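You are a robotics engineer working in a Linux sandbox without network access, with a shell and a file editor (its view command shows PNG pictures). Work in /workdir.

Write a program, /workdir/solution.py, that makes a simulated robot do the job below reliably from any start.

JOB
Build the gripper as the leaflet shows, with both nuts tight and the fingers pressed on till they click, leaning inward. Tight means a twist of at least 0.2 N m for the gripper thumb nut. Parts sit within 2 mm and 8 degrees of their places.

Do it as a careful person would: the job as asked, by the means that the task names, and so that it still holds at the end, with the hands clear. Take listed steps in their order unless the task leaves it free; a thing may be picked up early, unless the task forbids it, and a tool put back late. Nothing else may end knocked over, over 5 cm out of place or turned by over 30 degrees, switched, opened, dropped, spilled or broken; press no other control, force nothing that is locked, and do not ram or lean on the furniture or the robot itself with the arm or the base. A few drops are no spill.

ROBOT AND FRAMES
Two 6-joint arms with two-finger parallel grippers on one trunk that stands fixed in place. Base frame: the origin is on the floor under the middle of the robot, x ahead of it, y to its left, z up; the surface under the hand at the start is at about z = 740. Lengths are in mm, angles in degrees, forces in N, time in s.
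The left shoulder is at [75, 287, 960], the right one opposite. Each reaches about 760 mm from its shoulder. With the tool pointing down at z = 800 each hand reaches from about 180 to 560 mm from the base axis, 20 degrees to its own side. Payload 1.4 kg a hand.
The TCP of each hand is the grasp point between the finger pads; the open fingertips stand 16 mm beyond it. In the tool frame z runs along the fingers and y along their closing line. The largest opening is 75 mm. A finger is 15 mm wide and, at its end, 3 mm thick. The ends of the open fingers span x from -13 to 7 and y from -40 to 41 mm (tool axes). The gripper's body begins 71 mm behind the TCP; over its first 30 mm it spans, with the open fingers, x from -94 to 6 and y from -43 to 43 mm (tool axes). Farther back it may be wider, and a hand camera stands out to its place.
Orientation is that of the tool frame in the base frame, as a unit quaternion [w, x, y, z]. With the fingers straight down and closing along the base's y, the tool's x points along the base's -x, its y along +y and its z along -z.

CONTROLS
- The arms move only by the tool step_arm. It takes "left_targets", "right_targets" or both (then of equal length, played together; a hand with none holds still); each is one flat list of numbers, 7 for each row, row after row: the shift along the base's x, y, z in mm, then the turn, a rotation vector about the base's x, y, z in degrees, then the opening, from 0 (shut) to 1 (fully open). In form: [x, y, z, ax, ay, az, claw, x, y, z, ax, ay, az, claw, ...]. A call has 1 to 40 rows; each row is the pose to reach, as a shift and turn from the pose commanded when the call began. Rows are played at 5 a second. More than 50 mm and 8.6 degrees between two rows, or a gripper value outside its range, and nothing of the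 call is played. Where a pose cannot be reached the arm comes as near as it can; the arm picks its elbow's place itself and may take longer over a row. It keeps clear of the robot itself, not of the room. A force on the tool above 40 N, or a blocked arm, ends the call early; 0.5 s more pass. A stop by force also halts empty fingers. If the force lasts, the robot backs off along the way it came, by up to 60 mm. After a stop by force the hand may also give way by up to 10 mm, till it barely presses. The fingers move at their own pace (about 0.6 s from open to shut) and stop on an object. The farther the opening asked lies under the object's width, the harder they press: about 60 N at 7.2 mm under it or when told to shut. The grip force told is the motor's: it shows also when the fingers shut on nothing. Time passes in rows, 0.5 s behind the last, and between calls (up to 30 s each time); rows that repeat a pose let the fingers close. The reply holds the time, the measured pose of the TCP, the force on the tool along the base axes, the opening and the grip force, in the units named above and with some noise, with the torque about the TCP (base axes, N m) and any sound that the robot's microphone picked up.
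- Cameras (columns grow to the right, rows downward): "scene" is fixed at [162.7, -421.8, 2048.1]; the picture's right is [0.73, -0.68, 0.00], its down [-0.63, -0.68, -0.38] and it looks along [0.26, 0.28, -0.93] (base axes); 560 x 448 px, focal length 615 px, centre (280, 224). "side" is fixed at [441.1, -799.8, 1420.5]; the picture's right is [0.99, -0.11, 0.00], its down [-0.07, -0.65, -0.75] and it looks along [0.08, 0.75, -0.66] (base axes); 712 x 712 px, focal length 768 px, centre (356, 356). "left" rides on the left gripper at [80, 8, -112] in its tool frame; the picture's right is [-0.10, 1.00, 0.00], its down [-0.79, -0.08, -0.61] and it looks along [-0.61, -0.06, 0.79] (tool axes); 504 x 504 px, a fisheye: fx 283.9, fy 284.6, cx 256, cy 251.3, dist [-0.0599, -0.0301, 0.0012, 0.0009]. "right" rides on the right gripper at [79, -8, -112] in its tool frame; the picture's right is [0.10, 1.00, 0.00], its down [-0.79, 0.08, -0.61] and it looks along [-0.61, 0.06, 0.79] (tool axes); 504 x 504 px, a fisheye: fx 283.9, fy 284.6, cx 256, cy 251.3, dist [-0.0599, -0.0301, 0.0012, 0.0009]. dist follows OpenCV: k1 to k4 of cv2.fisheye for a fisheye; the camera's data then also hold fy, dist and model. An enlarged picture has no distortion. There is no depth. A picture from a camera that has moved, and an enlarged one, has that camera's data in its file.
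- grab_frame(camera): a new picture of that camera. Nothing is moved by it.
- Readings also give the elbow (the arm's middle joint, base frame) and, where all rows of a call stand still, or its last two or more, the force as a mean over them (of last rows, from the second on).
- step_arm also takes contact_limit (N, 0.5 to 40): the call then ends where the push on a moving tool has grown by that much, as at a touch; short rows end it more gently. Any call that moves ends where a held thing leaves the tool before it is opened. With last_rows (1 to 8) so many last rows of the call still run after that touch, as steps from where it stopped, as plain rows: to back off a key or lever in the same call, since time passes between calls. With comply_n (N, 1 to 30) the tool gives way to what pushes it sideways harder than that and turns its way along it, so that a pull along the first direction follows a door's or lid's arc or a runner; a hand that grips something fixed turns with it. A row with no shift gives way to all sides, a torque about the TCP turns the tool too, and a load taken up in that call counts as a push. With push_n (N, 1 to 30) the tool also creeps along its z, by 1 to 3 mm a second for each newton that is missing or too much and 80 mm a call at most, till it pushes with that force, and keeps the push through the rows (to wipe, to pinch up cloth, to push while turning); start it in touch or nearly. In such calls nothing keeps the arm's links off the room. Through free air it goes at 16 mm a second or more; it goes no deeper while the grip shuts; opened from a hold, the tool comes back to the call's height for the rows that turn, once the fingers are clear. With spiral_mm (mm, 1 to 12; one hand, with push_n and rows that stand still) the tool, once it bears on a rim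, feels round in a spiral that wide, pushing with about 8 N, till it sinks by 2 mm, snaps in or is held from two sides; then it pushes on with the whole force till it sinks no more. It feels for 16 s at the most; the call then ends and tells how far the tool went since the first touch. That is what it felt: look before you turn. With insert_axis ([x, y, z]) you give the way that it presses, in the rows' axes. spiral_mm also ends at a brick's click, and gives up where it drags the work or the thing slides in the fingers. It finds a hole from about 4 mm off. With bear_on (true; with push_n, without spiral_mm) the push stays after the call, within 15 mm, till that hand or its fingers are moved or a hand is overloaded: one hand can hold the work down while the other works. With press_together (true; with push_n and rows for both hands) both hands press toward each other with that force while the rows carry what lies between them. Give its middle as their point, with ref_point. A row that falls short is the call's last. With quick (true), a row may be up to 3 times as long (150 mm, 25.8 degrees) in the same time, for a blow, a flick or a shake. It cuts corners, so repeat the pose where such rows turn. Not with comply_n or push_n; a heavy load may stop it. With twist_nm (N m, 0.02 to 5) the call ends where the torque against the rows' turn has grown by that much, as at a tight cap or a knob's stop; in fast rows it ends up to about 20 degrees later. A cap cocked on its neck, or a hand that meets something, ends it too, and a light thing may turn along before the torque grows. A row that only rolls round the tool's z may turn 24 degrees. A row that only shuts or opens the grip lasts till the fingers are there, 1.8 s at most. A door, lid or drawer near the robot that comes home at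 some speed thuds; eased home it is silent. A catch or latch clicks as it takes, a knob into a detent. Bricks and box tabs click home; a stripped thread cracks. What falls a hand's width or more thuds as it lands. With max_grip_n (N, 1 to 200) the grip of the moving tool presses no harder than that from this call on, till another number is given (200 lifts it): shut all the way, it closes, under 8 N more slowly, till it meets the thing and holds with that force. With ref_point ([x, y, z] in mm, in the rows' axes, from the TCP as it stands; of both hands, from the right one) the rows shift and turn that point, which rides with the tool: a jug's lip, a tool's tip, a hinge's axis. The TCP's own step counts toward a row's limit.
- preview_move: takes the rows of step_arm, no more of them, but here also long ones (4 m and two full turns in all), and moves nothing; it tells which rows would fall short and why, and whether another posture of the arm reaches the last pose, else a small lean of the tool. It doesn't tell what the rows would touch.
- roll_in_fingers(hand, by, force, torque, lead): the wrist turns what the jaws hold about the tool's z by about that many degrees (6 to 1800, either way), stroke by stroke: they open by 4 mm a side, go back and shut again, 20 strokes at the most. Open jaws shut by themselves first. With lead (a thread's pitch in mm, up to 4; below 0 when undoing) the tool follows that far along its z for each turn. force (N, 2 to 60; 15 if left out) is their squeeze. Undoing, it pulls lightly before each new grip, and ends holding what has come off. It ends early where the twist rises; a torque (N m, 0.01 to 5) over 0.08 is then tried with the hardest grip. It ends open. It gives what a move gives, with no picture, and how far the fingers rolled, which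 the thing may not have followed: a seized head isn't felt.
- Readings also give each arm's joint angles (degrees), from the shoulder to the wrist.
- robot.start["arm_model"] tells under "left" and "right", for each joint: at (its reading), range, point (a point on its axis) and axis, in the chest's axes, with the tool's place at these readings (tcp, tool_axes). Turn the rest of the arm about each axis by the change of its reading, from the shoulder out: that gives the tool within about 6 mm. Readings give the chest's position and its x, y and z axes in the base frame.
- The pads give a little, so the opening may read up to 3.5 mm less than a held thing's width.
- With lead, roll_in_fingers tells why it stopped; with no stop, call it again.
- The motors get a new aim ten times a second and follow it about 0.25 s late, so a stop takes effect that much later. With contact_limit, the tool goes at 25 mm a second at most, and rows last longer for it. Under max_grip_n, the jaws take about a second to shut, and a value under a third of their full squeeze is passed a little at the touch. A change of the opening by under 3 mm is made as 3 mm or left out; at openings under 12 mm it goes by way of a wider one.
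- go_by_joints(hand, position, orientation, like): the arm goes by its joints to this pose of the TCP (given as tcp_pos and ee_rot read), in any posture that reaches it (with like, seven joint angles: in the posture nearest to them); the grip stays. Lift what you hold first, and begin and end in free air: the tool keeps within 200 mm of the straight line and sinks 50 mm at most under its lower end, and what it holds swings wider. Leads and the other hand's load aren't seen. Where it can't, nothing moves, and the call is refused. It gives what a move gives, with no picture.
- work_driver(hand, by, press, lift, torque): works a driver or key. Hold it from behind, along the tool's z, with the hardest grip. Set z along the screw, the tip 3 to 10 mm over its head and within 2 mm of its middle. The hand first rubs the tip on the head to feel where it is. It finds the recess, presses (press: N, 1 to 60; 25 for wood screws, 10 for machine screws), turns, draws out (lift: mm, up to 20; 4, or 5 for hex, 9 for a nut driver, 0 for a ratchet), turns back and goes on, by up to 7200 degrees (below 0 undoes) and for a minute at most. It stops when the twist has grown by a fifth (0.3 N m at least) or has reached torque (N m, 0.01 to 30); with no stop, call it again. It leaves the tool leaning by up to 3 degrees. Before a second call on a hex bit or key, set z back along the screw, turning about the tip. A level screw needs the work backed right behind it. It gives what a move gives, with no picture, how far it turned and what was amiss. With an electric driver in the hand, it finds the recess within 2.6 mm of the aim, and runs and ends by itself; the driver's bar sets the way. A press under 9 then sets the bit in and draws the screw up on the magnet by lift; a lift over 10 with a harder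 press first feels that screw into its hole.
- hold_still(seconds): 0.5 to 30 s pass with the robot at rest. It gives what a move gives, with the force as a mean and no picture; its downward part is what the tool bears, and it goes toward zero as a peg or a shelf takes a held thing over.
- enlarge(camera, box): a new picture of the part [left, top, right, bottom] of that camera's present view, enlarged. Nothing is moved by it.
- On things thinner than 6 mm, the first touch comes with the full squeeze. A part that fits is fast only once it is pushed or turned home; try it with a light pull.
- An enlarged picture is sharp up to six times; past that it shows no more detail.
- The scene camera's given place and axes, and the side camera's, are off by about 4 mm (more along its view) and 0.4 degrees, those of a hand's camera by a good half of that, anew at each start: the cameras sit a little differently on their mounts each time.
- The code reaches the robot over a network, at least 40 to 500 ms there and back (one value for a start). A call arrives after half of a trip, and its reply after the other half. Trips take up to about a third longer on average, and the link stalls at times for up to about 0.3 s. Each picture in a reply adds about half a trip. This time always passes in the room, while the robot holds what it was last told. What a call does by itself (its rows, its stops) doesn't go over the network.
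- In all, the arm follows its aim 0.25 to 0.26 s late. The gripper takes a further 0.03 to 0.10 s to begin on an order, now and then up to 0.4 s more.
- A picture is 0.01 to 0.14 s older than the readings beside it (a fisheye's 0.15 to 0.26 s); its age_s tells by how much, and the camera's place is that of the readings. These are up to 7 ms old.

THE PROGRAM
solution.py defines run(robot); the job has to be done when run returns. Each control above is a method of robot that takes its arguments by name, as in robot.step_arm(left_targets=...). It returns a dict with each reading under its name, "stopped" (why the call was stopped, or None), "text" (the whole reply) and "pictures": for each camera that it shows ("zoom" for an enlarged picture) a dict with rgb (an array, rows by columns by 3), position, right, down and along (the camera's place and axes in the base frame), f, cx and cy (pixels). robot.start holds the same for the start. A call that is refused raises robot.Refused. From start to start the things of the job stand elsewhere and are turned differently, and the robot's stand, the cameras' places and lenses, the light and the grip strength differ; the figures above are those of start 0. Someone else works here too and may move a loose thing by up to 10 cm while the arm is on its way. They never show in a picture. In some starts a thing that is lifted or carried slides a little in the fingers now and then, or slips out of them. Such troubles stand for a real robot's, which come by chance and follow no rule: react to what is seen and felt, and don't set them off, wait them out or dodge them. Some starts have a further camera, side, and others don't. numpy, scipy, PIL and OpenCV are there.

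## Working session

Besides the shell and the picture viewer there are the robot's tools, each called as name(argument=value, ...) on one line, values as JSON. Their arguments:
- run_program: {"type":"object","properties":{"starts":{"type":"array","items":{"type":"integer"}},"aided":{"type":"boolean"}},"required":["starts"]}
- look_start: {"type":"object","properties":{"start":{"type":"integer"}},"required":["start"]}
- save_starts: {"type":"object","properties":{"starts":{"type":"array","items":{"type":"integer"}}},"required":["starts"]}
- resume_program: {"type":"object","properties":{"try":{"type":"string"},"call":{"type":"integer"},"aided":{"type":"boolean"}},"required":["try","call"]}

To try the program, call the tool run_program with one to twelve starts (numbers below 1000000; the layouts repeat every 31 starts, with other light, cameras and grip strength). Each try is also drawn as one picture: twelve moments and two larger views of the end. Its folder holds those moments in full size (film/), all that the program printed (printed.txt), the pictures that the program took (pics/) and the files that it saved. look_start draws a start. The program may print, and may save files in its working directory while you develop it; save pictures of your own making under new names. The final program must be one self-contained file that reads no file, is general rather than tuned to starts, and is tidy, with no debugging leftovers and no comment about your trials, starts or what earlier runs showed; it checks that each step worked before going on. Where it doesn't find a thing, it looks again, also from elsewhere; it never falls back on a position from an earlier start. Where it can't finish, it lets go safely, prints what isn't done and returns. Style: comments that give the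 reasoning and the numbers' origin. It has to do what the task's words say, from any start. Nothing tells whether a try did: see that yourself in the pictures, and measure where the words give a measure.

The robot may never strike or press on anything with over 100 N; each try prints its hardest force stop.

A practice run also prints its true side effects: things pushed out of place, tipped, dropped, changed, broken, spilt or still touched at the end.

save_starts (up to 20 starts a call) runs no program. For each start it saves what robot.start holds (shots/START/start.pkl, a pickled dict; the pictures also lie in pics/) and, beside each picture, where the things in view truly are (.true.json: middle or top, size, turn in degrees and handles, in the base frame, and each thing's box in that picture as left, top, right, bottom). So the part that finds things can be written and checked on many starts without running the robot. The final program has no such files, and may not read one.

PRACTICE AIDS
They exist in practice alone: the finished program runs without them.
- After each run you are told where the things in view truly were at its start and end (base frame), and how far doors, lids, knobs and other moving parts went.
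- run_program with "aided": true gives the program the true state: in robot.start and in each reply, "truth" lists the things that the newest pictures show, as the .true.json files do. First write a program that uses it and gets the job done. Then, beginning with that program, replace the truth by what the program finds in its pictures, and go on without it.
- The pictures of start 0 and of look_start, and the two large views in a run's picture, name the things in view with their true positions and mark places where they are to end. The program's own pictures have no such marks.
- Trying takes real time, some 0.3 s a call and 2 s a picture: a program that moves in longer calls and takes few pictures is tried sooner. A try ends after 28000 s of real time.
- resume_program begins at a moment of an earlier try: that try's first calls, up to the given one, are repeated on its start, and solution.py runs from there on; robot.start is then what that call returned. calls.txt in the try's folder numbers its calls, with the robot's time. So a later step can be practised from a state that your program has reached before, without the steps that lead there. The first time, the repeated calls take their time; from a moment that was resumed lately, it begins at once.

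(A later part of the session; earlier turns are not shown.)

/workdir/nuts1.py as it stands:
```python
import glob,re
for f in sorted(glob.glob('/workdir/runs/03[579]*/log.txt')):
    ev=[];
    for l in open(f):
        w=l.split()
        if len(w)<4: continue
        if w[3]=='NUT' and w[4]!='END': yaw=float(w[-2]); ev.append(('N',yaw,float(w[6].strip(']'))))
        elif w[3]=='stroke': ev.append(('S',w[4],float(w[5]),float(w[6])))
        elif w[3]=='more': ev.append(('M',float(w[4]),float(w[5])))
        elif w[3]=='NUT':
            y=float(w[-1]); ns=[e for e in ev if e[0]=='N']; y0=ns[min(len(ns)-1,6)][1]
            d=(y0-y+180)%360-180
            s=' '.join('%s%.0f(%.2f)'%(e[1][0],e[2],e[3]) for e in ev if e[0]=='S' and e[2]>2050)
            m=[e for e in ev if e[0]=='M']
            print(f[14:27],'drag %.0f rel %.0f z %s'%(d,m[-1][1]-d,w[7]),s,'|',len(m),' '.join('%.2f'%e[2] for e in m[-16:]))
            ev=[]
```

run_program(starts=[5006,2046,5017,14,23,5004])

```text
start 5006: the program ran to its end; ended at 2001 s after 1701 calls; force stops 0; side effects: none; picture: runs/043_start5006/film.png
truly, at the start (base frame, mm): gripper body middle [542.0, -7.0, 784.0], turned 161.0 degrees; servo motor middle [545.0, 180.0, 770.0], turned -90.0 degrees; guide frame middle [618.0, 245.0, 752.0], turned -90.0 degrees; brass pinion middle [545.0, 243.0, 749.0], turned -90.0 degrees; slotted cover middle [622.0, -245.0, 755.0], turned -90.0 degrees; brass spacer middle [545.0, 325.0, 750.0], turned -90.0 degrees; toothed slider middle [479.0, 266.0, 759.0], turned -90.0 degrees; rubber fingertip middle [495.0, -142.0, 757.0], turned -60.0 degrees; brass spacer middle [477.0, 325.0, 750.0], turned -90.0 degrees; toothed slider middle [479.0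, 178.0, 759.0], turned -90.0 degrees; rubber fingertip middle [647.0, -140.0, 757.0], turned -130.0 degrees; gripper thumb nut middle [533.0, -320.0, 751.0], turned -148.0 degrees; gripper finger middle [492.0, -266.0, 754.0], turned -151.0 degrees; gripper thumb nut middle [494.0, -225.0, 751.0], turned -79.0 degrees; gripper finger middle [455.0, -155.0, 754.0], turned 53.0 degrees; gripper drive tray middle [550.0, 245.0, 746.0], turned -90.0 degrees
truly, at the end (base frame, mm): gripper body middle [323.0, -3.0, 784.0], turned 90.0 degrees; servo motor middle [323.0, -13.0, 782.0], turned 90.0 degrees; guide frame middle [323.0, -3.0, 801.0], turned 89.0 degrees; brass pinion middle [323.0, -3.0, 803.0], turned -178.0 degrees; slotted cover middle [323.0, -3.0, 812.0], turned 89.0 degrees; brass spacer middle [324.0, 63.0, 786.0], turned -149.0 degrees; toothed slider middle [316.0, 0.0, 814.0], turned 89.0 degrees; rubber fingertip middle [324.0, 14.0, 865.0], turned -90.0 degrees; brass spacer middle [322.0, -69.0, 786.0], turned 133.0 degrees; toothed slider middle [330.0, -7.0, 814.0], turned -89.0 degrees; rubber fingertip middle [323.0, -21.0, 865.0], turned 90.0 degrees; gripper thumb nut middle [322.0, -69.0, 822.0], turned -48.0 degrees; gripper finger middle [323.0, 19.0, 844.0], turned 90.0 degrees; gripper thumb nut middle [323.0, 63.0, 822.0], turned 3.0 degrees; gripper finger middle [323.0, -27.0, 844.0], turned -89.0 degrees; gripper finger tray middle [550.0, -245.0, 746.0], turned -90.0 degrees
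The gripper is built.
rss MB 367
calls 1701 real 3120 cpu 112

start 2046: the program ran to its end; ended at 1848 s after 1678 calls; force stops 0; side effects: none; picture: runs/043_start2046/film.png
truly, at the start (base frame, mm): gripper body middle [520.0, -96.0, 784.0], turned -83.0 degrees; servo motor middle [548.0, 89.0, 770.0], turned -91.0 degrees; guide frame middle [622.0, 153.0, 752.0], turned -91.0 degrees; brass pinion middle [530.0, 170.0, 749.0], turned 75.0 degrees; slotted cover middle [622.0, -345.0, 755.0], turned -90.0 degrees; brass spacer middle [551.0, 234.0, 750.0], turned -91.0 degrees; toothed slider middle [484.0, 177.0, 759.0], turned -91.0 degrees; rubber fingertip middle [474.0, -381.0, 757.0], turned -96.0 degrees; brass spacer middle [483.0, 236.0, 750.0], turned -91.0 degrees; toothed slider middle [482.0, 89.0, 759.0], turned -91.0 degrees; rubber fingertip middle [542.0, -350.0, 757.0], turned 145.0 degrees; gripper thumb nut middle [519.0, -390.0, 751.0], turned 5.0 degrees; gripper finger middle [545.0, -277.0, 772.0], turned -90.0 degrees; gripper thumb nut middle [531.0, -434.0, 751.0], turned 12.0 degrees; gripper finger middle [480.0, -266.0, 754.0], turned 22.0 degrees; gripper drive tray middle [555.0, 154.0, 746.0], turned -91.0 degrees
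truly, at the end (base frame, mm): gripper body middle [326.0, -14.0, 784.0], turned 79.0 degrees; servo motor middle [324.0, -24.0, 782.0], turned 79.0 degrees; guide frame middle [326.0, -14.0, 801.0], turned 79.0 degrees; brass pinion middle [326.0, -14.0, 803.0], turned 5.0 degrees; slotted cover middle [326.0, -14.0, 812.0], turned -101.0 degrees; brass spacer middle [314.0, -78.0, 786.0], turned 102.0 degrees; toothed slider middle [320.0, -7.0, 814.0], turned 78.0 degrees; rubber fingertip middle [330.0, 5.0, 865.0], turned -102.0 degrees; brass spacer middle [339.0, 51.0, 786.0], turned -123.0 degrees; toothed slider middle [333.0, -20.0, 814.0], turned -101.0 degrees; rubber fingertip middle [323.0, -32.0, 865.0], turned -101.0 degrees; gripper thumb nut middle [314.0, -78.0, 822.0], turned 71.0 degrees; gripper finger middle [331.0, 10.0, 844.0], turned 78.0 degrees; gripper thumb nut middle [339.0, 51.0, 822.0], turned 133.0 degrees; gripper finger middle [322.0, -38.0, 844.0], turned -101.0 degrees; gripper drive tray middle [555.0, 154.0, 746.0], turned -91.0 degrees
the nut isn't where it was
The gripper is built.
rss MB 360
calls 1678 real 3189 cpu 106

start 5017: the program ran to its end; ended at 2084 s after 1728 calls; force stops 0; side effects: none; picture: runs/043_start5017/film.png
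truly, at the start (base frame, mm): gripper body middle [544.0, -105.0, 784.0], turned -162.0 degrees; servo motor middle [531.0, 97.0, 770.0], turned -104.0 degrees; guide frame middle [618.0, 145.0, 752.0], turned -90.0 degrees; brass pinion middle [529.0, 167.0, 749.0], turned 39.0 degrees; slotted cover middle [622.0, -345.0, 755.0], turned -90.0 degrees; brass spacer middle [545.0, 225.0, 750.0], turned -90.0 degrees; toothed slider middle [479.0, 166.0, 759.0], turned -90.0 degrees; rubber fingertip middle [495.0, -284.0, 757.0], turned 131.0 degrees; brass spacer middle [477.0, 225.0, 750.0], turned -90.0 degrees; toothed slider middle [479.0, 78.0, 759.0], turned -90.0 degrees; rubber fingertip middle [529.0, -355.0, 757.0], turned 94.0 degrees; gripper thumb nut middle [553.0, -404.0, 751.0], turned -102.0 degrees; gripper finger middle [531.0, -303.0, 754.0], turned -81.0 degrees; gripper thumb nut middle [536.0, -249.0, 751.0], turned -83.0 degrees; gripper finger middle [454.0, -267.0, 754.0], turned 177.0 degrees; gripper finger tray middle [550.0, -345.0, 746.0], turned -90.0 degrees
truly, at the end (base frame, mm): gripper body middle [307.0, 2.0, 784.0], turned -106.0 degrees; servo motor middle [310.0, 12.0, 782.0], turned -105.0 degrees; guide frame middle [308.0, 2.0, 801.0], turned 74.0 degrees; brass pinion middle [307.0, 2.0, 803.0], turned 52.0 degrees; slotted cover middle [308.0, 2.0, 812.0], turned -106.0 degrees; brass spacer middle [290.0, -61.0, 786.0], turned 16.0 degrees; toothed slider middle [314.0, -4.0, 814.0], turned -106.0 degrees; rubber fingertip middle [313.0, 19.0, 865.0], turned -106.0 degrees; brass spacer middle [326.0, 66.0, 786.0], turned 173.0 degrees; toothed slider middle [302.0, 8.0, 814.0], turned 74.0 degrees; rubber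 fingertip middle [303.0, -15.0, 865.0], turned 74.0 degrees; gripper thumb nut middle [290.0, -61.0, 822.0], turned -89.0 degrees; gripper finger middle [314.0, 25.0, 844.0], turned 74.0 degrees; gripper thumb nut middle [325.0, 66.0, 822.0], turned -53.0 degrees; gripper finger middle [301.0, -21.0, 844.0], turned -106.0 degrees; gripper drive tray middle [550.0, 145.0, 746.0], turned -90.0 degrees
the slider isn't where it was
it slipped out of the fingers
The gripper is built.
rss MB 341
calls 1728 real 3470 cpu 110

start 14: the program ran to its end; ended at 2138 s after 1741 calls; force stops 0; side effects: none; picture: runs/043_start14/film.png
truly, at the start (base frame, mm): gripper body middle [549.0, -28.0, 784.0], turned 173.0 degrees; servo motor middle [545.0, 180.0, 770.0], turned -90.0 degrees; guide frame middle [618.0, 245.0, 752.0], turned -90.0 degrees; brass pinion middle [545.0, 243.0, 749.0], turned -90.0 degrees; slotted cover middle [622.0, -245.0, 755.0], turned -90.0 degrees; brass spacer middle [545.0, 325.0, 750.0], turned -90.0 degrees; toothed slider middle [479.0, 266.0, 759.0], turned -90.0 degrees; rubber fingertip middle [442.0, -193.0, 757.0], turned -74.0 degrees; brass spacer middle [477.0, 325.0, 750.0], turned -90.0 degrees; toothed slider middle [479.0, 178.0, 759.0], turned -90.0 degrees; rubber fingertip middle [541.0, -284.0, 757.0], turned 116.0 degrees; gripper thumb nut middle [545.0, -320.0, 751.0], turned -90.0 degrees; gripper finger middle [557.0, -214.0, 754.0], turned 80.0 degrees; gripper thumb nut middle [477.0, -320.0, 751.0], turned -90.0 degrees; gripper finger middle [463.0, -152.0, 754.0], turned 83.0 degrees; gripper drive tray middle [550.0, 245.0, 746.0], turned -90.0 degrees
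truly, at the end (base frame, mm): gripper body middle [318.0, -10.0, 784.0], turned -98.0 degrees; servo motor middle [319.0, 0.0, 782.0], turned -98.0 degrees; guide frame middle [318.0, -10.0, 801.0], turned -98.0 degrees; brass pinion middle [318.0, -10.0, 803.0], turned 174.0 degrees; slotted cover middle [318.0, -10.0, 812.0], turned 82.0 degrees; brass spacer middle [309.0, -75.0, 786.0], turned 21.0 degrees; toothed slider middle [312.0, -5.0, 814.0], turned 82.0 degrees; rubber fingertip middle [321.0, 7.0, 865.0], turned -98.0 degrees; brass spacer middle [327.0, 55.0, 786.0], turned -113.0 degrees; toothed slider middle [325.0, -15.0, 814.0], turned -98.0 degrees; rubber fingertip middle [316.0, -28.0, 865.0], turned -98.0 degrees; gripper thumb nut middle [308.0, -75.0, 822.0], turned -67.0 degrees; gripper finger middle [321.0, 13.0, 844.0], turned 82.0 degrees; gripper thumb nut middle [327.0, 55.0, 822.0], turned 39.0 degrees; gripper finger middle [315.0, -33.0, 844.0], turned -98.0 degrees; gripper finger tray middle [550.0, -245.0, 746.0], turned -90.0 degrees
no side camera
The gripper is built.
rss MB 330
calls 1741 real 3375 cpu 107

start 23: the program ran to its end; ended at 2474 s after 1790 calls; force stops 0; side effects: none; picture: runs/043_start23/film.png
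truly, at the start (base frame, mm): gripper body middle [540.0, 18.0, 784.0], turned -79.0 degrees; servo motor middle [539.0, 168.0, 770.0], turned 163.0 degrees; guide frame middle [618.0, 245.0, 752.0], turned -90.0 degrees; brass pinion middle [540.0, 263.0, 749.0], turned -92.0 degrees; slotted cover middle [626.0, -247.0, 755.0], turned -91.0 degrees; brass spacer middle [545.0, 325.0, 750.0], turned -90.0 degrees; toothed slider middle [479.0, 266.0, 759.0], turned -90.0 degrees; rubber fingertip middle [481.0, -340.0, 757.0], turned 54.0 degrees; brass spacer middle [477.0, 325.0, 750.0], turned -90.0 degrees; toothed slider middle [479.0, 178.0, 759.0], turned -90.0 degrees; rubber fingertip middle [478.0, -230.0, 757.0], turned 11.0 degrees; gripper thumb nut middle [549.0, -321.0, 751.0], turned -91.0 degrees; gripper finger middle [571.0, -162.0, 754.0], turned 65.0 degrees; gripper thumb nut middle [501.0, -289.0, 751.0], turned 109.0 degrees; gripper finger middle [504.0, -180.0, 754.0], turned 158.0 degrees; gripper finger tray middle [554.0, -246.0, 746.0], turned -91.0 degrees
truly, at the end (base frame, mm): gripper body middle [327.0, 1.0, 784.0], turned -93.0 degrees; servo motor middle [327.0, 11.0, 782.0], turned -93.0 degrees; guide frame middle [327.0, 1.0, 801.0], turned -93.0 degrees; brass pinion middle [327.0, 0.0, 803.0], turned -161.0 degrees; slotted cover middle [327.0, 1.0, 812.0], turned 87.0 degrees; brass spacer middle [330.0, 67.0, 786.0], turned 179.0 degrees; toothed slider middle [334.0, -5.0, 814.0], turned -93.0 degrees; rubber fingertip middle [326.0, -18.0, 865.0], turned 87.0 degrees; brass spacer middle [324.0, -65.0, 786.0], turned -159.0 degrees; toothed slider middle [320.0, 5.0, 814.0], turned 87.0 degrees; rubber fingertip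 middle [328.0, 18.0, 865.0], turned 87.0 degrees; gripper thumb nut middle [330.0, 67.0, 822.0], turned -1.0 degrees; gripper finger middle [328.0, 24.0, 844.0], turned 87.0 degrees; gripper thumb nut middle [324.0, -65.0, 822.0], turned -135.0 degrees; gripper finger middle [326.0, -24.0, 844.0], turned -93.0 degrees; gripper drive tray middle [550.0, 245.0, 746.0], turned -90.0 degrees
no side camera
the spacer isn't where it was
The gripper is built.
rss MB 361
calls 1790 real 3720 cpu 113

start 5004: the program ran to its end; ended at 1902 s after 1675 calls; force stops 0; side effects: none; picture: runs/043_start5004/film.png
truly, at the start (base frame, mm): gripper body middle [528.0, -53.0, 784.0], turned -111.0 degrees; servo motor middle [545.0, 130.0, 770.0], turned -90.0 degrees; guide frame middle [618.0, 195.0, 752.0], turned -90.0 degrees; brass pinion middle [545.0, 193.0, 749.0], turned -90.0 degrees; slotted cover middle [622.0, -295.0, 755.0], turned -90.0 degrees; brass spacer middle [545.0, 275.0, 750.0], turned -90.0 degrees; toothed slider middle [479.0, 216.0, 759.0], turned -90.0 degrees; rubber fingertip middle [519.0, -227.0, 757.0], turned 172.0 degrees; brass spacer middle [477.0, 275.0, 750.0], turned -90.0 degrees; toothed slider middle [479.0, 128.0, 759.0], turned -90.0 degrees; rubber fingertip middle [563.0, -311.0, 757.0], turned -161.0 degrees; gripper thumb nut middle [562.0, -390.0, 751.0], turned 15.0 degrees; gripper finger middle [560.0, -258.0, 754.0], turned 4.0 degrees; gripper thumb nut middle [477.0, -370.0, 751.0], turned -90.0 degrees; gripper finger middle [477.0, -227.0, 772.0], turned -90.0 degrees; gripper finger tray middle [550.0, -295.0, 746.0], turned -90.0 degrees
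truly, at the end (base frame, mm): gripper body middle [313.0, -6.0, 784.0], turned -94.0 degrees; servo motor middle [314.0, 4.0, 782.0], turned -94.0 degrees; guide frame middle [313.0, -6.0, 801.0], turned 86.0 degrees; brass pinion middle [314.0, -7.0, 803.0], turned 172.0 degrees; slotted cover middle [314.0, -6.0, 812.0], turned 86.0 degrees; brass spacer middle [308.0, -73.0, 786.0], turned -175.0 degrees; toothed slider middle [320.0, -12.0, 814.0], turned -95.0 degrees; rubber fingertip middle [312.0, -25.0, 865.0], turned -95.0 degrees; brass spacer middle [318.0, 59.0, 786.0], turned -154.0 degrees; toothed slider middle [307.0, -2.0, 814.0], turned 85.0 degrees; rubber fingertip middle [315.0, 11.0, 865.0], turned -95.0 degrees; gripper thumb nut middle [318.0, 60.0, 822.0], turned 49.0 degrees; gripper finger middle [315.0, 17.0, 844.0], turned 85.0 degrees; gripper thumb nut middle [309.0, -72.0, 822.0], turned 33.0 degrees; gripper finger middle [312.0, -31.0, 844.0], turned -95.0 degrees; gripper drive tray middle [550.0, 195.0, 746.0], turned -90.0 degrees
no side camera
it slipped out of the fingers
The gripper is built.
rss MB 354
calls 1675 real 3273 cpu 115
```

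```bash
cd /workdir; sed -i 's/03\[579\]/043/' nuts1.py; python nuts1.py; grep -hE "TROUBLE|STOP|EXC|TEXT" runs/043*/log.txt | sed -E 's/^[0-9]+ t[0-9]+ r[0-9]+ +//' | sed -E 's/-?[0-9]+(\.[0-9]+)?/N/g' | sort | uniq -c | sort -rn | cut -c1-220 | head -30; cat tl.sh
```

```text
043_start14/l drag 2 rel 2205 z -6.26] T2192(-0.03) | 6 0.40 0.35 0.44 0.29 0.30 0.22
043_start14/l drag 3 rel 2201 z -7.32] T2185(-0.02) | 7 0.19 0.22 0.35 0.30 0.45 0.43 0.53
043_start2046 drag 1 rel 2207 z -7.29] T2197(-0.09) | 5 0.26 0.35 0.36 0.42 0.55
043_start2046 drag 2 rel 2199 z -7.32] T2191(-0.03) | 4 0.33 0.37 0.53 0.42
043_start23/l drag 2 rel 2199 z -5.72] T2193(0.00) | 5 0.29 0.31 0.38 0.43 0.49
043_start23/l drag 1 rel 2191 z -7.43] T2184(0.03) | 4 0.37 0.37 0.43 0.50
043_start5004 drag 0 rel 2215 z -7.60] F2198(0.39) | 7 0.23 0.31 0.38 0.40 0.46 0.42 0.50
043_start5004 drag 2 rel 2193 z -7.07] T2183(0.03) | 5 0.28 0.41 0.45 0.42 0.53
043_start5006 drag 1 rel 2212 z -8.03] F2198(0.39) | 6 0.38 0.37 0.38 0.40 0.34 0.35
043_start5006 drag 1 rel 2209 z -6.90] F2198(0.42) | 5 0.15 0.27 0.43 0.36 0.53
043_start5017 drag 1 rel 2196 z -7.04] T2189(-0.09) | 4 0.30 0.36 0.51 0.49
043_start5017 drag 14 rel 2209 z -6.85] T2197(-0.02) | 10 0.34 0.33 0.30 0.30 0.17 0.33 0.31 0.43 0.45 0.53
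   1513 TEXT head pan, tilt: [N, N]
     12 TEXT heard: snap
      9 STOP stopped in row N (right hand): the torque grew by the amount asked; the commanded pose is now the measured one
      2 TROUBLE it slipped out of the fingers
      1 TROUBLE the spacer isn't where it was
      1 TROUBLE the slider isn't where it was
      1 TROUBLE the nut isn't where it was
      1 STOP stopped in row N (right hand): the held thing left the tool; the commanded pose is now the measured one
      1 STOP stopped in row N (left hand): the held thing left the tool; the commanded pose is now the measured one
#!/bin/bash
# usage: tl.sh run... ; insertion history
for r in "$@"; do echo == $r; python - runs/$r/log.txt <<'P'
import sys,re
out=''
for l in open(sys.argv[1]):
    w=l.split()
    if len(w)<5: continue
    v=[float(x) for x in re.findall(r'-?\d+\.\d+',l)]
    if w[3]=='touched':
        if not out: out='%s %s'%(w[0],w[4])
        out+=' (%.1f %.1f %.1f)'%tuple(v[:3])
    elif w[3]=='wiggled': out+=' W%.1f'%v[0]
    elif w[3]=='BUILT': print(out,'=>',w[5][0],'[%.1f %.1f %.1f | %.1f]'%(*v[:3],v[5]),'click'*(w[-1]=='True')); out=''
    elif w[3]=='TROUBLE': print(out,'TROUBLE',w[0],' '.join(w[4:14])); out=''
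    elif w[3]=='CENTRE' or w[3:5]==['NUT','END']: print(out,' '.join(w[3:])[:150]); out=''
P
done
```

```bash
cd /workdir; for r in runs/043*; do echo "== $r"; grep -E " (touched|wiggled|BUILT|TROUBLE|PLAN|CENTRE)" $r/log.txt | awk '{k=$4; if(k=="PLAN") printf "P(%s,%s) ",$5,substr($6,1,1); else if(k=="touched") printf "t%s ",$8; else if(k=="wiggled") printf "w "; else if(k=="BUILT") printf "B[%s z%s %s] | ",substr($6,1,1),$9,substr($NF,1,1); else if(k=="CENTRE") printf "C%s ",$5; else printf "!!%s ",$1}'; echo; done
```

```text
== runs/043_start14
P(body,r) P(servo,l) t0.47 B[T z-0.01 F] | P(spacer,l) t-0.10 B[T z-0.02 F] | P(spacer,l) t-0.25 B[T z0.04 F] | P(frame,l) P(frame,l) t0.32 B[T z0.06 F] | P(pinion,l) t0.01 B[T z0.01 F] | P(slider,l) t0.01 B[T z-0.18 F] | P(slider,l) t0.30 B[T z0.05 F] | P(cover,r) P(cover,r) t3.17 B[T z0.25 F] | P(nut,r) t0.08 P(nut,r) t-0.96 P(finger,r) P(finger,r) P(finger,r) t0.40 B[T z-0.03 T] | P(finger,r) P(finger,r) P(finger,r) t0.17 B[T z-0.09 T] | P(tip,r) t19.02 w t-0.39 B[T z0.03 F] | P(tip,r) t3.99 B[T z-0.01 F] | C-2.27 C-0.41 
== runs/043_start2046
P(body,r) P(servo,l) t0.67 B[T z-0.01 F] | P(spacer,l) t-0.44 B[T z-0.01 F] | P(spacer,l) t-1.51 B[T z-0.01 F] | P(frame,l) P(frame,l) t35.41 w t-0.29 B[T z0.02 F] | P(pinion,l) t-0.54 B[T z0.08 F] | P(slider,l) t10.13 w t0.59 B[T z0.09 F] | P(slider,l) t9.44 w t-0.78 B[T z0.27 F] | P(cover,r) P(cover,r) t3.22 B[T z0.04 F] | P(nut,r) !!863 P(nut,r) t-0.55 P(nut,r) t-0.46 P(finger,r) t12.01 w t-0.20 B[T z0.01 T] | P(finger,r) P(finger,r) t-0.00 B[T z-0.02 T] | P(tip,r) t18.38 w t-1.27 B[T z0.01 F] | P(tip,r) t0.37 B[T z-0.02 F] | C1.90 C0.55 
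== runs/043_start23
P(body,l) P(servo,l) t0.87 B[T z-0.06 F] | P(spacer,l) t0.25 B[T z0.06 F] | P(spacer,l) !!285 P(spacer,l) t-0.21 B[T z-0.07 F] | P(frame,l) P(frame,l) t0.51 B[T z-0.00 F] | P(pinion,l) t-0.07 B[T z0.11 F] | P(slider,l) t9.76 w t0.25 B[T z0.06 F] | P(slider,l) t10.63 w t0.93 B[T z0.05 F] | P(cover,r) P(cover,r) t3.62 B[T z0.29 F] | P(nut,r) t-1.05 P(nut,r) t0.49 P(finger,r) P(finger,r) P(finger,r) t0.66 B[T z-0.03 T] | P(finger,r) P(finger,r) P(finger,r) t0.53 B[T z-0.01 T] | P(tip,r) t-1.18 B[T z0.01 F] | P(tip,r) t-0.91 B[T z0.18 F] | C2.28 C-0.04 
== runs/043_start5004
P(body,r) P(servo,l) t-0.30 B[T z0.06 F] | P(spacer,l) t0.15 B[T z-0.02 F] | P(spacer,l) t1.03 B[T z0.01 F] | P(frame,l) !!378 P(frame,l) t0.23 B[T z0.00 F] | P(pinion,l) t-0.23 B[T z0.00 F] | P(slider,l) t-0.74 B[T z-0.08 F] | P(slider,l) P(slider,l) t9.30 w t0.11 B[T z-0.06 F] | P(cover,r) P(cover,r) t6.05 w t-0.22 B[T z-0.01 F] | P(nut,r) t0.41 P(nut,r) t0.19 P(finger,r) t0.35 B[T z-0.02 T] | P(finger,r) P(finger,r) t0.81 B[T z-0.01 T] | P(tip,r) t-0.39 B[T z-0.00 F] | P(tip,r) t20.49 w t18.13 w t1.11 B[T z-0.01 F] | C3.44 C0.17 
== runs/043_start5006
P(body,l) P(servo,l) t0.64 B[T z-0.04 F] | P(spacer,l) t-0.16 B[T z0.01 F] | P(spacer,l) t47.21 w t-1.83 B[T z0.02 F] | P(frame,l) P(frame,l) t0.02 B[T z0.01 F] | P(pinion,l) t-0.59 B[T z-0.00 F] | P(slider,l) t-0.08 B[T z0.01 F] | P(slider,l) t-0.43 B[T z-0.05 F] | P(cover,r) P(cover,r) t3.16 B[T z0.28 F] | P(nut,r) t-0.90 P(nut,r) t0.73 P(finger,r) P(finger,r) t0.67 B[T z-0.02 T] | P(finger,r) P(finger,r) t0.54 B[T z-0.01 T] | P(tip,r) t3.53 B[T z-0.00 F] | P(tip,r) P(tip,r) t0.23 B[T z0.01 F] | C-1.61 C-0.57 
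== runs/043_start5017
P(body,r) P(servo,l) t1.51 B[T z0.07 F] | P(spacer,l) t-0.39 B[T z0.03 F] | P(spacer,l) t-0.46 B[T z-0.04 F] | P(frame,l) P(frame,l) t24.18 w t0.89 B[T z0.03 F] | P(pinion,l) t-0.53 B[T z0.02 F] | P(slider,l) !!538 P(slider,l) t9.94 w t0.18 B[T z0.11 F] | P(slider,l) t0.08 B[T z0.07 F] | P(cover,r) P(cover,r) t3.24 B[T z0.01 F] | P(nut,r) t-1.29 P(nut,r) t0.35 P(finger,r) !!1234 P(finger,r) t0.69 B[T z-0.00 T] | P(finger,r) P(finger,r) P(finger,r) t1.96 B[T z0.10 T] | P(tip,r) t-1.34 B[T z0.04 F] | P(tip,r) t-1.11 B[T z0.02 F] | C0.88 C-0.32 
```

```bash
cd /workdir; n=$(grep "NUT END" runs/043_start14/log.txt | head -1 | cut -d' ' -f1); awk -v a=$((n-32)) -v b=$n '$1>=a && $1<=b' runs/043_start14/log.txt | grep -v "TEXT\|CHECK" | sed -E 's/ +/ /g; s/aim\+ \[[^]]*\] //' | cut -c1-215
```

```text
938 t1138 r1598 m205 body +8 q 0.64 n 186 d [-0.21 -0.09 -0.05 0.01 -0.02 -0.71] sd [0.23 0.24 0.24] sw 0.0% cpu 0.1
938 t1138 r1598 m206 nut +0 q 0.74 n 86 d [0.18 -0.05 -0.82 -0.04 0.08 0.04] sd [0.22 0.14 0.41] sw -0.4% cpu 0.1
939 t1140 r1599 r at [313.10 -75.22 845.99] moved [-2.62 -2.36 -7.97 0.22 -0.33 0.77] lead [0.56 1.25 1.52] p 0.0 w 39.6 F [2.90 2.90 -0.40] T [-0.03 0.12 -0.05]
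940 t1141 r1600 r at [313.96 -73.85 843.02] moved [0.86 1.37 -2.97 0.43 -0.27 -0.08] lead [-2.29 -1.09 -8.08] p 0.0 w 39.6 F [0.10 -0.60 2.90] T [-0.03 0.04 0.00]
941 t1142 r1600 r at [311.88 -75.74 835.20] moved [-2.08 -1.89 -7.81 -0.98 0.98 0.56] lead [-1.26 0.46 -4.49] p 0.0 w 39.6 F [-0.70 0.20 2.20] T [-0.03 -0.02 -0.06]
942 t1143 r1601 r at [311.66 -75.85 834.80] moved [-0.22 -0.11 -0.41 -0.04 0.08 0.03] lead [-0.42 1.17 -4.02] p 0.0 w 39.6 F [-1.50 -0.70 1.70] T [-0.02 0.00 -0.03]
943 t1144 r1602 r at [312.35 -75.31 834.78] moved [0.69 0.54 -0.02 0.06 -0.21 0.01] lead [-0.05 1.28 -3.98] p 0.0 w 39.6 F [-0.80 -1.30 1.00] T [-0.03 0.01 -0.02]
944 t1145 r1608 r at [312.88 -74.63 834.80] moved [0.53 0.68 0.02 0.16 -0.13 0.01] lead [-0.57 0.57 -4.09] p 0.0 w 24.4 F [0.00 -1.50 0.70] T [-0.06 0.09 -0.08]
944 t1145 r1608 NUT [-0.09 -0.06 -5.60] body [318.02 -7.88] -95.74 24.40
945 t1148 r1624 r at [309.42 -74.61 833.79] moved [-3.46 0.02 -1.02 0.46 -0.37 -103.10] lead [0.13 1.53 -4.23] p 0.0 w 24.3 F [1.20 -1.30 1.50] T [0.05 0.10 0.08]
946 t1159 r1666 STOP stopped in row 35 (right hand): the torque grew by the amount asked; the commanded pose is now the measured one
946 t1159 r1666 r at [308.57 -73.14 832.68] moved [-0.85 1.47 -1.10 -1.85 0.28 -91.87] lead [0.00 0.00 0.00] p 0.0 w 24.3 F [-0.80 -0.80 0.50] T [-0.04 -0.04 -0.03]
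946 t1159 r1666 stroke True 2191.52 -0.03 [-0.80 -0.80 0.50]
947 t1160 r1668 r at [308.78 -73.03 832.61] moved [0.21 0.10 -0.07 0.03 -0.05 -0.00] lead [-0.19 -0.10 0.11] p 0.0 w 40.4 F [-2.00 -0.90 -0.50] T [0.04 -0.04 0.04]
948 t1161 r1669 r at [304.91 -75.69 835.82] moved [-3.86 -2.66 3.21 -0.77 1.10 -0.02] lead [3.76 2.41 8.76] p 0.0 w 40.4 F [0.40 0.40 -3.50] T [0.04 -0.02 0.01]
949 t1165 r1672 r at [317.87 -73.32 854.12] moved [12.96 2.37 18.30 -2.67 -3.10 -165.73] lead [-1.12 0.50 2.84] p 0.0 w 40.4 F [3.10 4.60 -0.60] T [-0.05 0.04 -0.07]
951 t1166 r1674 m207 body +8 q 0.62 n 171 d [-0.22 0.01 -0.13 -0.05 0.06 -0.38] sd [0.23 0.24 0.24] sw 0.0% cpu 0.1
951 t1166 r1674 m208 nut +0 q 0.73 n 87 d [0.15 -0.05 -0.55 0.01 0.06 0.04] sd [0.22 0.14 0.41] sw -0.4% cpu 0.1
952 t1168 r1675 r at [314.94 -75.12 847.61] moved [-2.93 -1.82 -6.66 0.01 -0.05 0.17] lead [-2.02 1.55 1.66] p 0.0 w 40.4 F [3.70 3.30 -0.20] T [-0.04 0.04 -0.03]
953 t1169 r1675 r at [313.28 -72.44 840.78] moved [-1.66 2.68 -6.83 0.31 -0.20 0.44] lead [-3.20 -2.68 -5.21] p 0.0 w 40.4 F [-0.20 -2.30 1.70] T [0.00 0.02 0.04]
954 t1170 r1676 r at [311.32 -74.85 835.41] moved [-1.96 -2.41 -5.36 -0.80 0.67 -0.01] lead [-1.29 -1.65 -3.02] p 0.0 w 40.4 F [-0.30 -1.40 1.00] T [0.00 0.03 0.03]
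955 t1171 r1679 r at [311.41 -74.32 835.36] moved [0.09 0.53 -0.06 0.10 0.02 0.27] lead [-1.50 -2.17 -3.10] p 0.0 w 24.8 F [-0.40 -1.50 1.10] T [0.17 0.00 0.05]
955 t1171 r1679 NUT [-0.10 -0.06 -6.13] body [317.99 -7.81] -96.08 24.80
956 t1172 r1682 r at [311.32 -74.64 835.20] moved [-0.09 -0.32 -0.16 -0.02 -0.00 -0.77] lead [-1.44 -1.83 -2.95] p 0.0 w 24.8 F [-2.30 -4.50 0.60] T [-0.07 0.06 0.40]
956 t1172 r1682 more 2192.29 0.40 [-2.30 -4.50 0.60]
957 t1173 r1685 r at [311.62 -74.68 834.98] moved [0.30 -0.03 -0.22 0.03 -0.02 -2.42] lead [-1.94 -1.86 -2.94] p 0.0 w 24.8 F [-0.40 -4.10 0.40] T [-0.15 0.04 0.35]
957 t1173 r1685 more 2194.71 0.35 [-0.40 -4.10 0.40]
958 t1174 r1689 r at [311.85 -74.72 834.95] moved [0.24 -0.04 -0.03 -0.11 -0.01 -2.67] lead [-1.80 -1.92 -2.92] p 0.0 w 24.8 F [-1.60 -5.10 0.30] T [0.01 -0.07 0.44]
958 t1174 r1689 more 2197.38 0.44 [-1.60 -5.10 0.30]
959 t1175 r1692 r at [311.65 -74.67 834.81] moved [-0.21 0.04 -0.14 0.06 0.06 -3.49] lead [-2.20 -1.45 -2.80] p 0.0 w 24.8 F [-3.00 -5.10 1.20] T [-0.22 0.05 0.29]
959 t1175 r1692 more 2200.87 0.29 [-3.00 -5.10 1.20]
960 t1176 r1694 r at [311.58 -74.66 834.72] moved [-0.06 0.01 -0.09 0.11 -0.08 -3.19] lead [-2.09 -1.59 -2.75] p 0.0 w 24.4 F [-3.40 -5.50 1.40] T [-0.24 0.18 0.30]
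960 t1176 r1694 more 2204.06 0.30 [-3.40 -5.50 1.40]
961 t1177 r1697 r at [311.21 -74.52 834.78] moved [-0.37 0.14 0.06 -0.02 0.03 -3.47] lead [-1.62 -1.90 -2.81] p 0.0 w 24.3 F [-1.90 -4.00 0.80] T [-0.20 0.05 0.22]
961 t1177 r1697 more 2207.52 0.22 [-1.90 -4.00 0.80]
962 t1178 r1700 r at [311.24 -74.44 834.79] moved [0.03 0.08 0.00 -0.02 -0.03 0.11] lead [-1.50 -2.25 -3.08] p 0.0 w 24.3 F [-1.50 -2.20 1.20] T [-0.09 0.12 -0.03]
963 t1179 r1702 r at [311.27 -74.40 834.80] moved [0.03 0.04 0.01 -0.01 0.01 -0.00] lead [-1.53 -2.28 -3.08] p 0.0 w 40.4 F [-1.40 -2.20 0.20] T [0.04 -0.02 -0.01]
964 t1180 r1703 r at [309.33 -75.89 836.51] moved [-1.94 -1.50 1.71 -0.34 0.28 0.10] lead [0.55 -0.60 5.29] p 0.0 w 40.4 F [1.00 -0.60 -3.60] T [0.01 -0.02 0.05]
965 t1181 r1704 r at [310.55 -74.27 846.50] moved [1.22 1.63 9.99 0.98 -0.85 0.02] lead [0.62 1.51 5.17] p 0.0 w 40.4 F [-1.10 -1.20 -2.40] T [0.00 -0.09 -0.04]
966 t1182 r1704 r at [310.88 -73.96 853.21] moved [0.33 0.30 6.71 0.51 -0.48 -0.03] lead [0.73 0.41 4.72] p 0.0 w 40.4 F [1.70 0.30 -1.90] T [0.05 -0.08 0.02]
967 t1183 r1705 r at [309.54 -75.66 867.38] moved [-1.34 -1.70 14.17 -1.36 1.16 0.02] lead [1.79 1.83 7.20] p 0.0 w 40.4 F [-0.10 0.50 -2.90] T [0.07 -0.01 0.00]
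969 t1184 r1707 m209 body +8 q 0.63 n 208 d [-0.62 -0.27 -0.05 -0.01 0.02 -0.15] sd [0.23 0.25 0.24] sw 0.0% cpu 0.1
969 t1184 r1707 m210 nut +0 q 0.74 n 87 d [-0.06 -0.03 -0.14 0.06 0.06 -0.02] sd [0.18 0.17 0.44] sw -0.4% cpu 0.1
969 t1184 r1707 NUT END [-0.10 -0.06 -6.26] 2207.52 body [317.38 -8.07] -96.25
969 t1184 r1708 PLAN nut right cost 0.12 width 25.30 goal 3 tilt 0.00 0.61
```

```bash
cd /workdir && ls && ls src && wc -l src/* && df -h . | tail -1 && grep -n "def tighten" -A60 src/*.py | head -150
```

```text
__pycache__
an1.py
an10.py
an11.py
an12.py
an13.py
an14.py
an15.py
an16.py
an17.py
an18.py
an19.py
an2.py
an20.py
an21.py
an22.py
an23.py
an24.py
an25.py
an26.py
an27.py
an28.py
an29.py
an3.py
an4.py
an5.py
an6.py
an7.py
an8.py
an9.py
build.py
cal11.pkl
cal38.pkl
cast1.pkl
cast1.py
cols.pkl
dev.py
devarm.py
dimfit.py
dims1.py
dims2.py
dims3.py
dims4.py
dims5.py
dims6.py
e1.py
ed.py
fl.py
gt1.py
gt2.py
gt3.py
jl.py
jp.py
jump.py
kin0.py
lg.sh
log.txt
lv.sh
lz.sh
mc1.txt
mc2.txt
mem1.py
mont.py
nuts1.py
o1.txt
o2.txt
ov.sh
picmap.py
pics
pk.py
plot.py
qcmp.py
rect_leaf.py
rs.py
runs
shots
sol_built.py
sol_built_v1.py
sol_dev_full.py
sol_dev_noside.py
sol_drop.py
solution.py
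src
src_bak1
src_bak10
src_bak11
src_bak2
src_bak3
src_bak4
src_bak5
src_bak6
src_bak7
src_bak8
src_bak9
start0
t1.py
t10.py
t11.py
t12.py
t13.py
t14.py
t2.py
t3.py
t4.py
t5.py
t6.py
t7.py
t8.py
t9.py
t_mc.py
t_plan1010.py
t_trays.py
tipviews.pkl
tl.sh
tmp
truth.py
v2.py
vz.py
vz2.py
__pycache__
a_geom.py
b_shape.py
c_view.py
d_parts.py
e_kin.py
f_belief.py
g_arm.py
h_grasp.py
header.txt
i_scene.py
j_plan.py
k_skill.py
l_find.py
m_job.py
      0 src/__pycache__
    104 src/a_geom.py
    193 src/b_shape.py
    227 src/c_view.py
    101 src/d_parts.py
     79 src/e_kin.py
     86 src/f_belief.py
    387 src/g_arm.py
    105 src/h_grasp.py
     10 src/header.txt
    175 src/i_scene.py
    246 src/j_plan.py
    394 src/k_skill.py
    357 src/l_find.py
    501 src/m_job.py
   2965 totalwc: src/__pycache__: Is a directory
```

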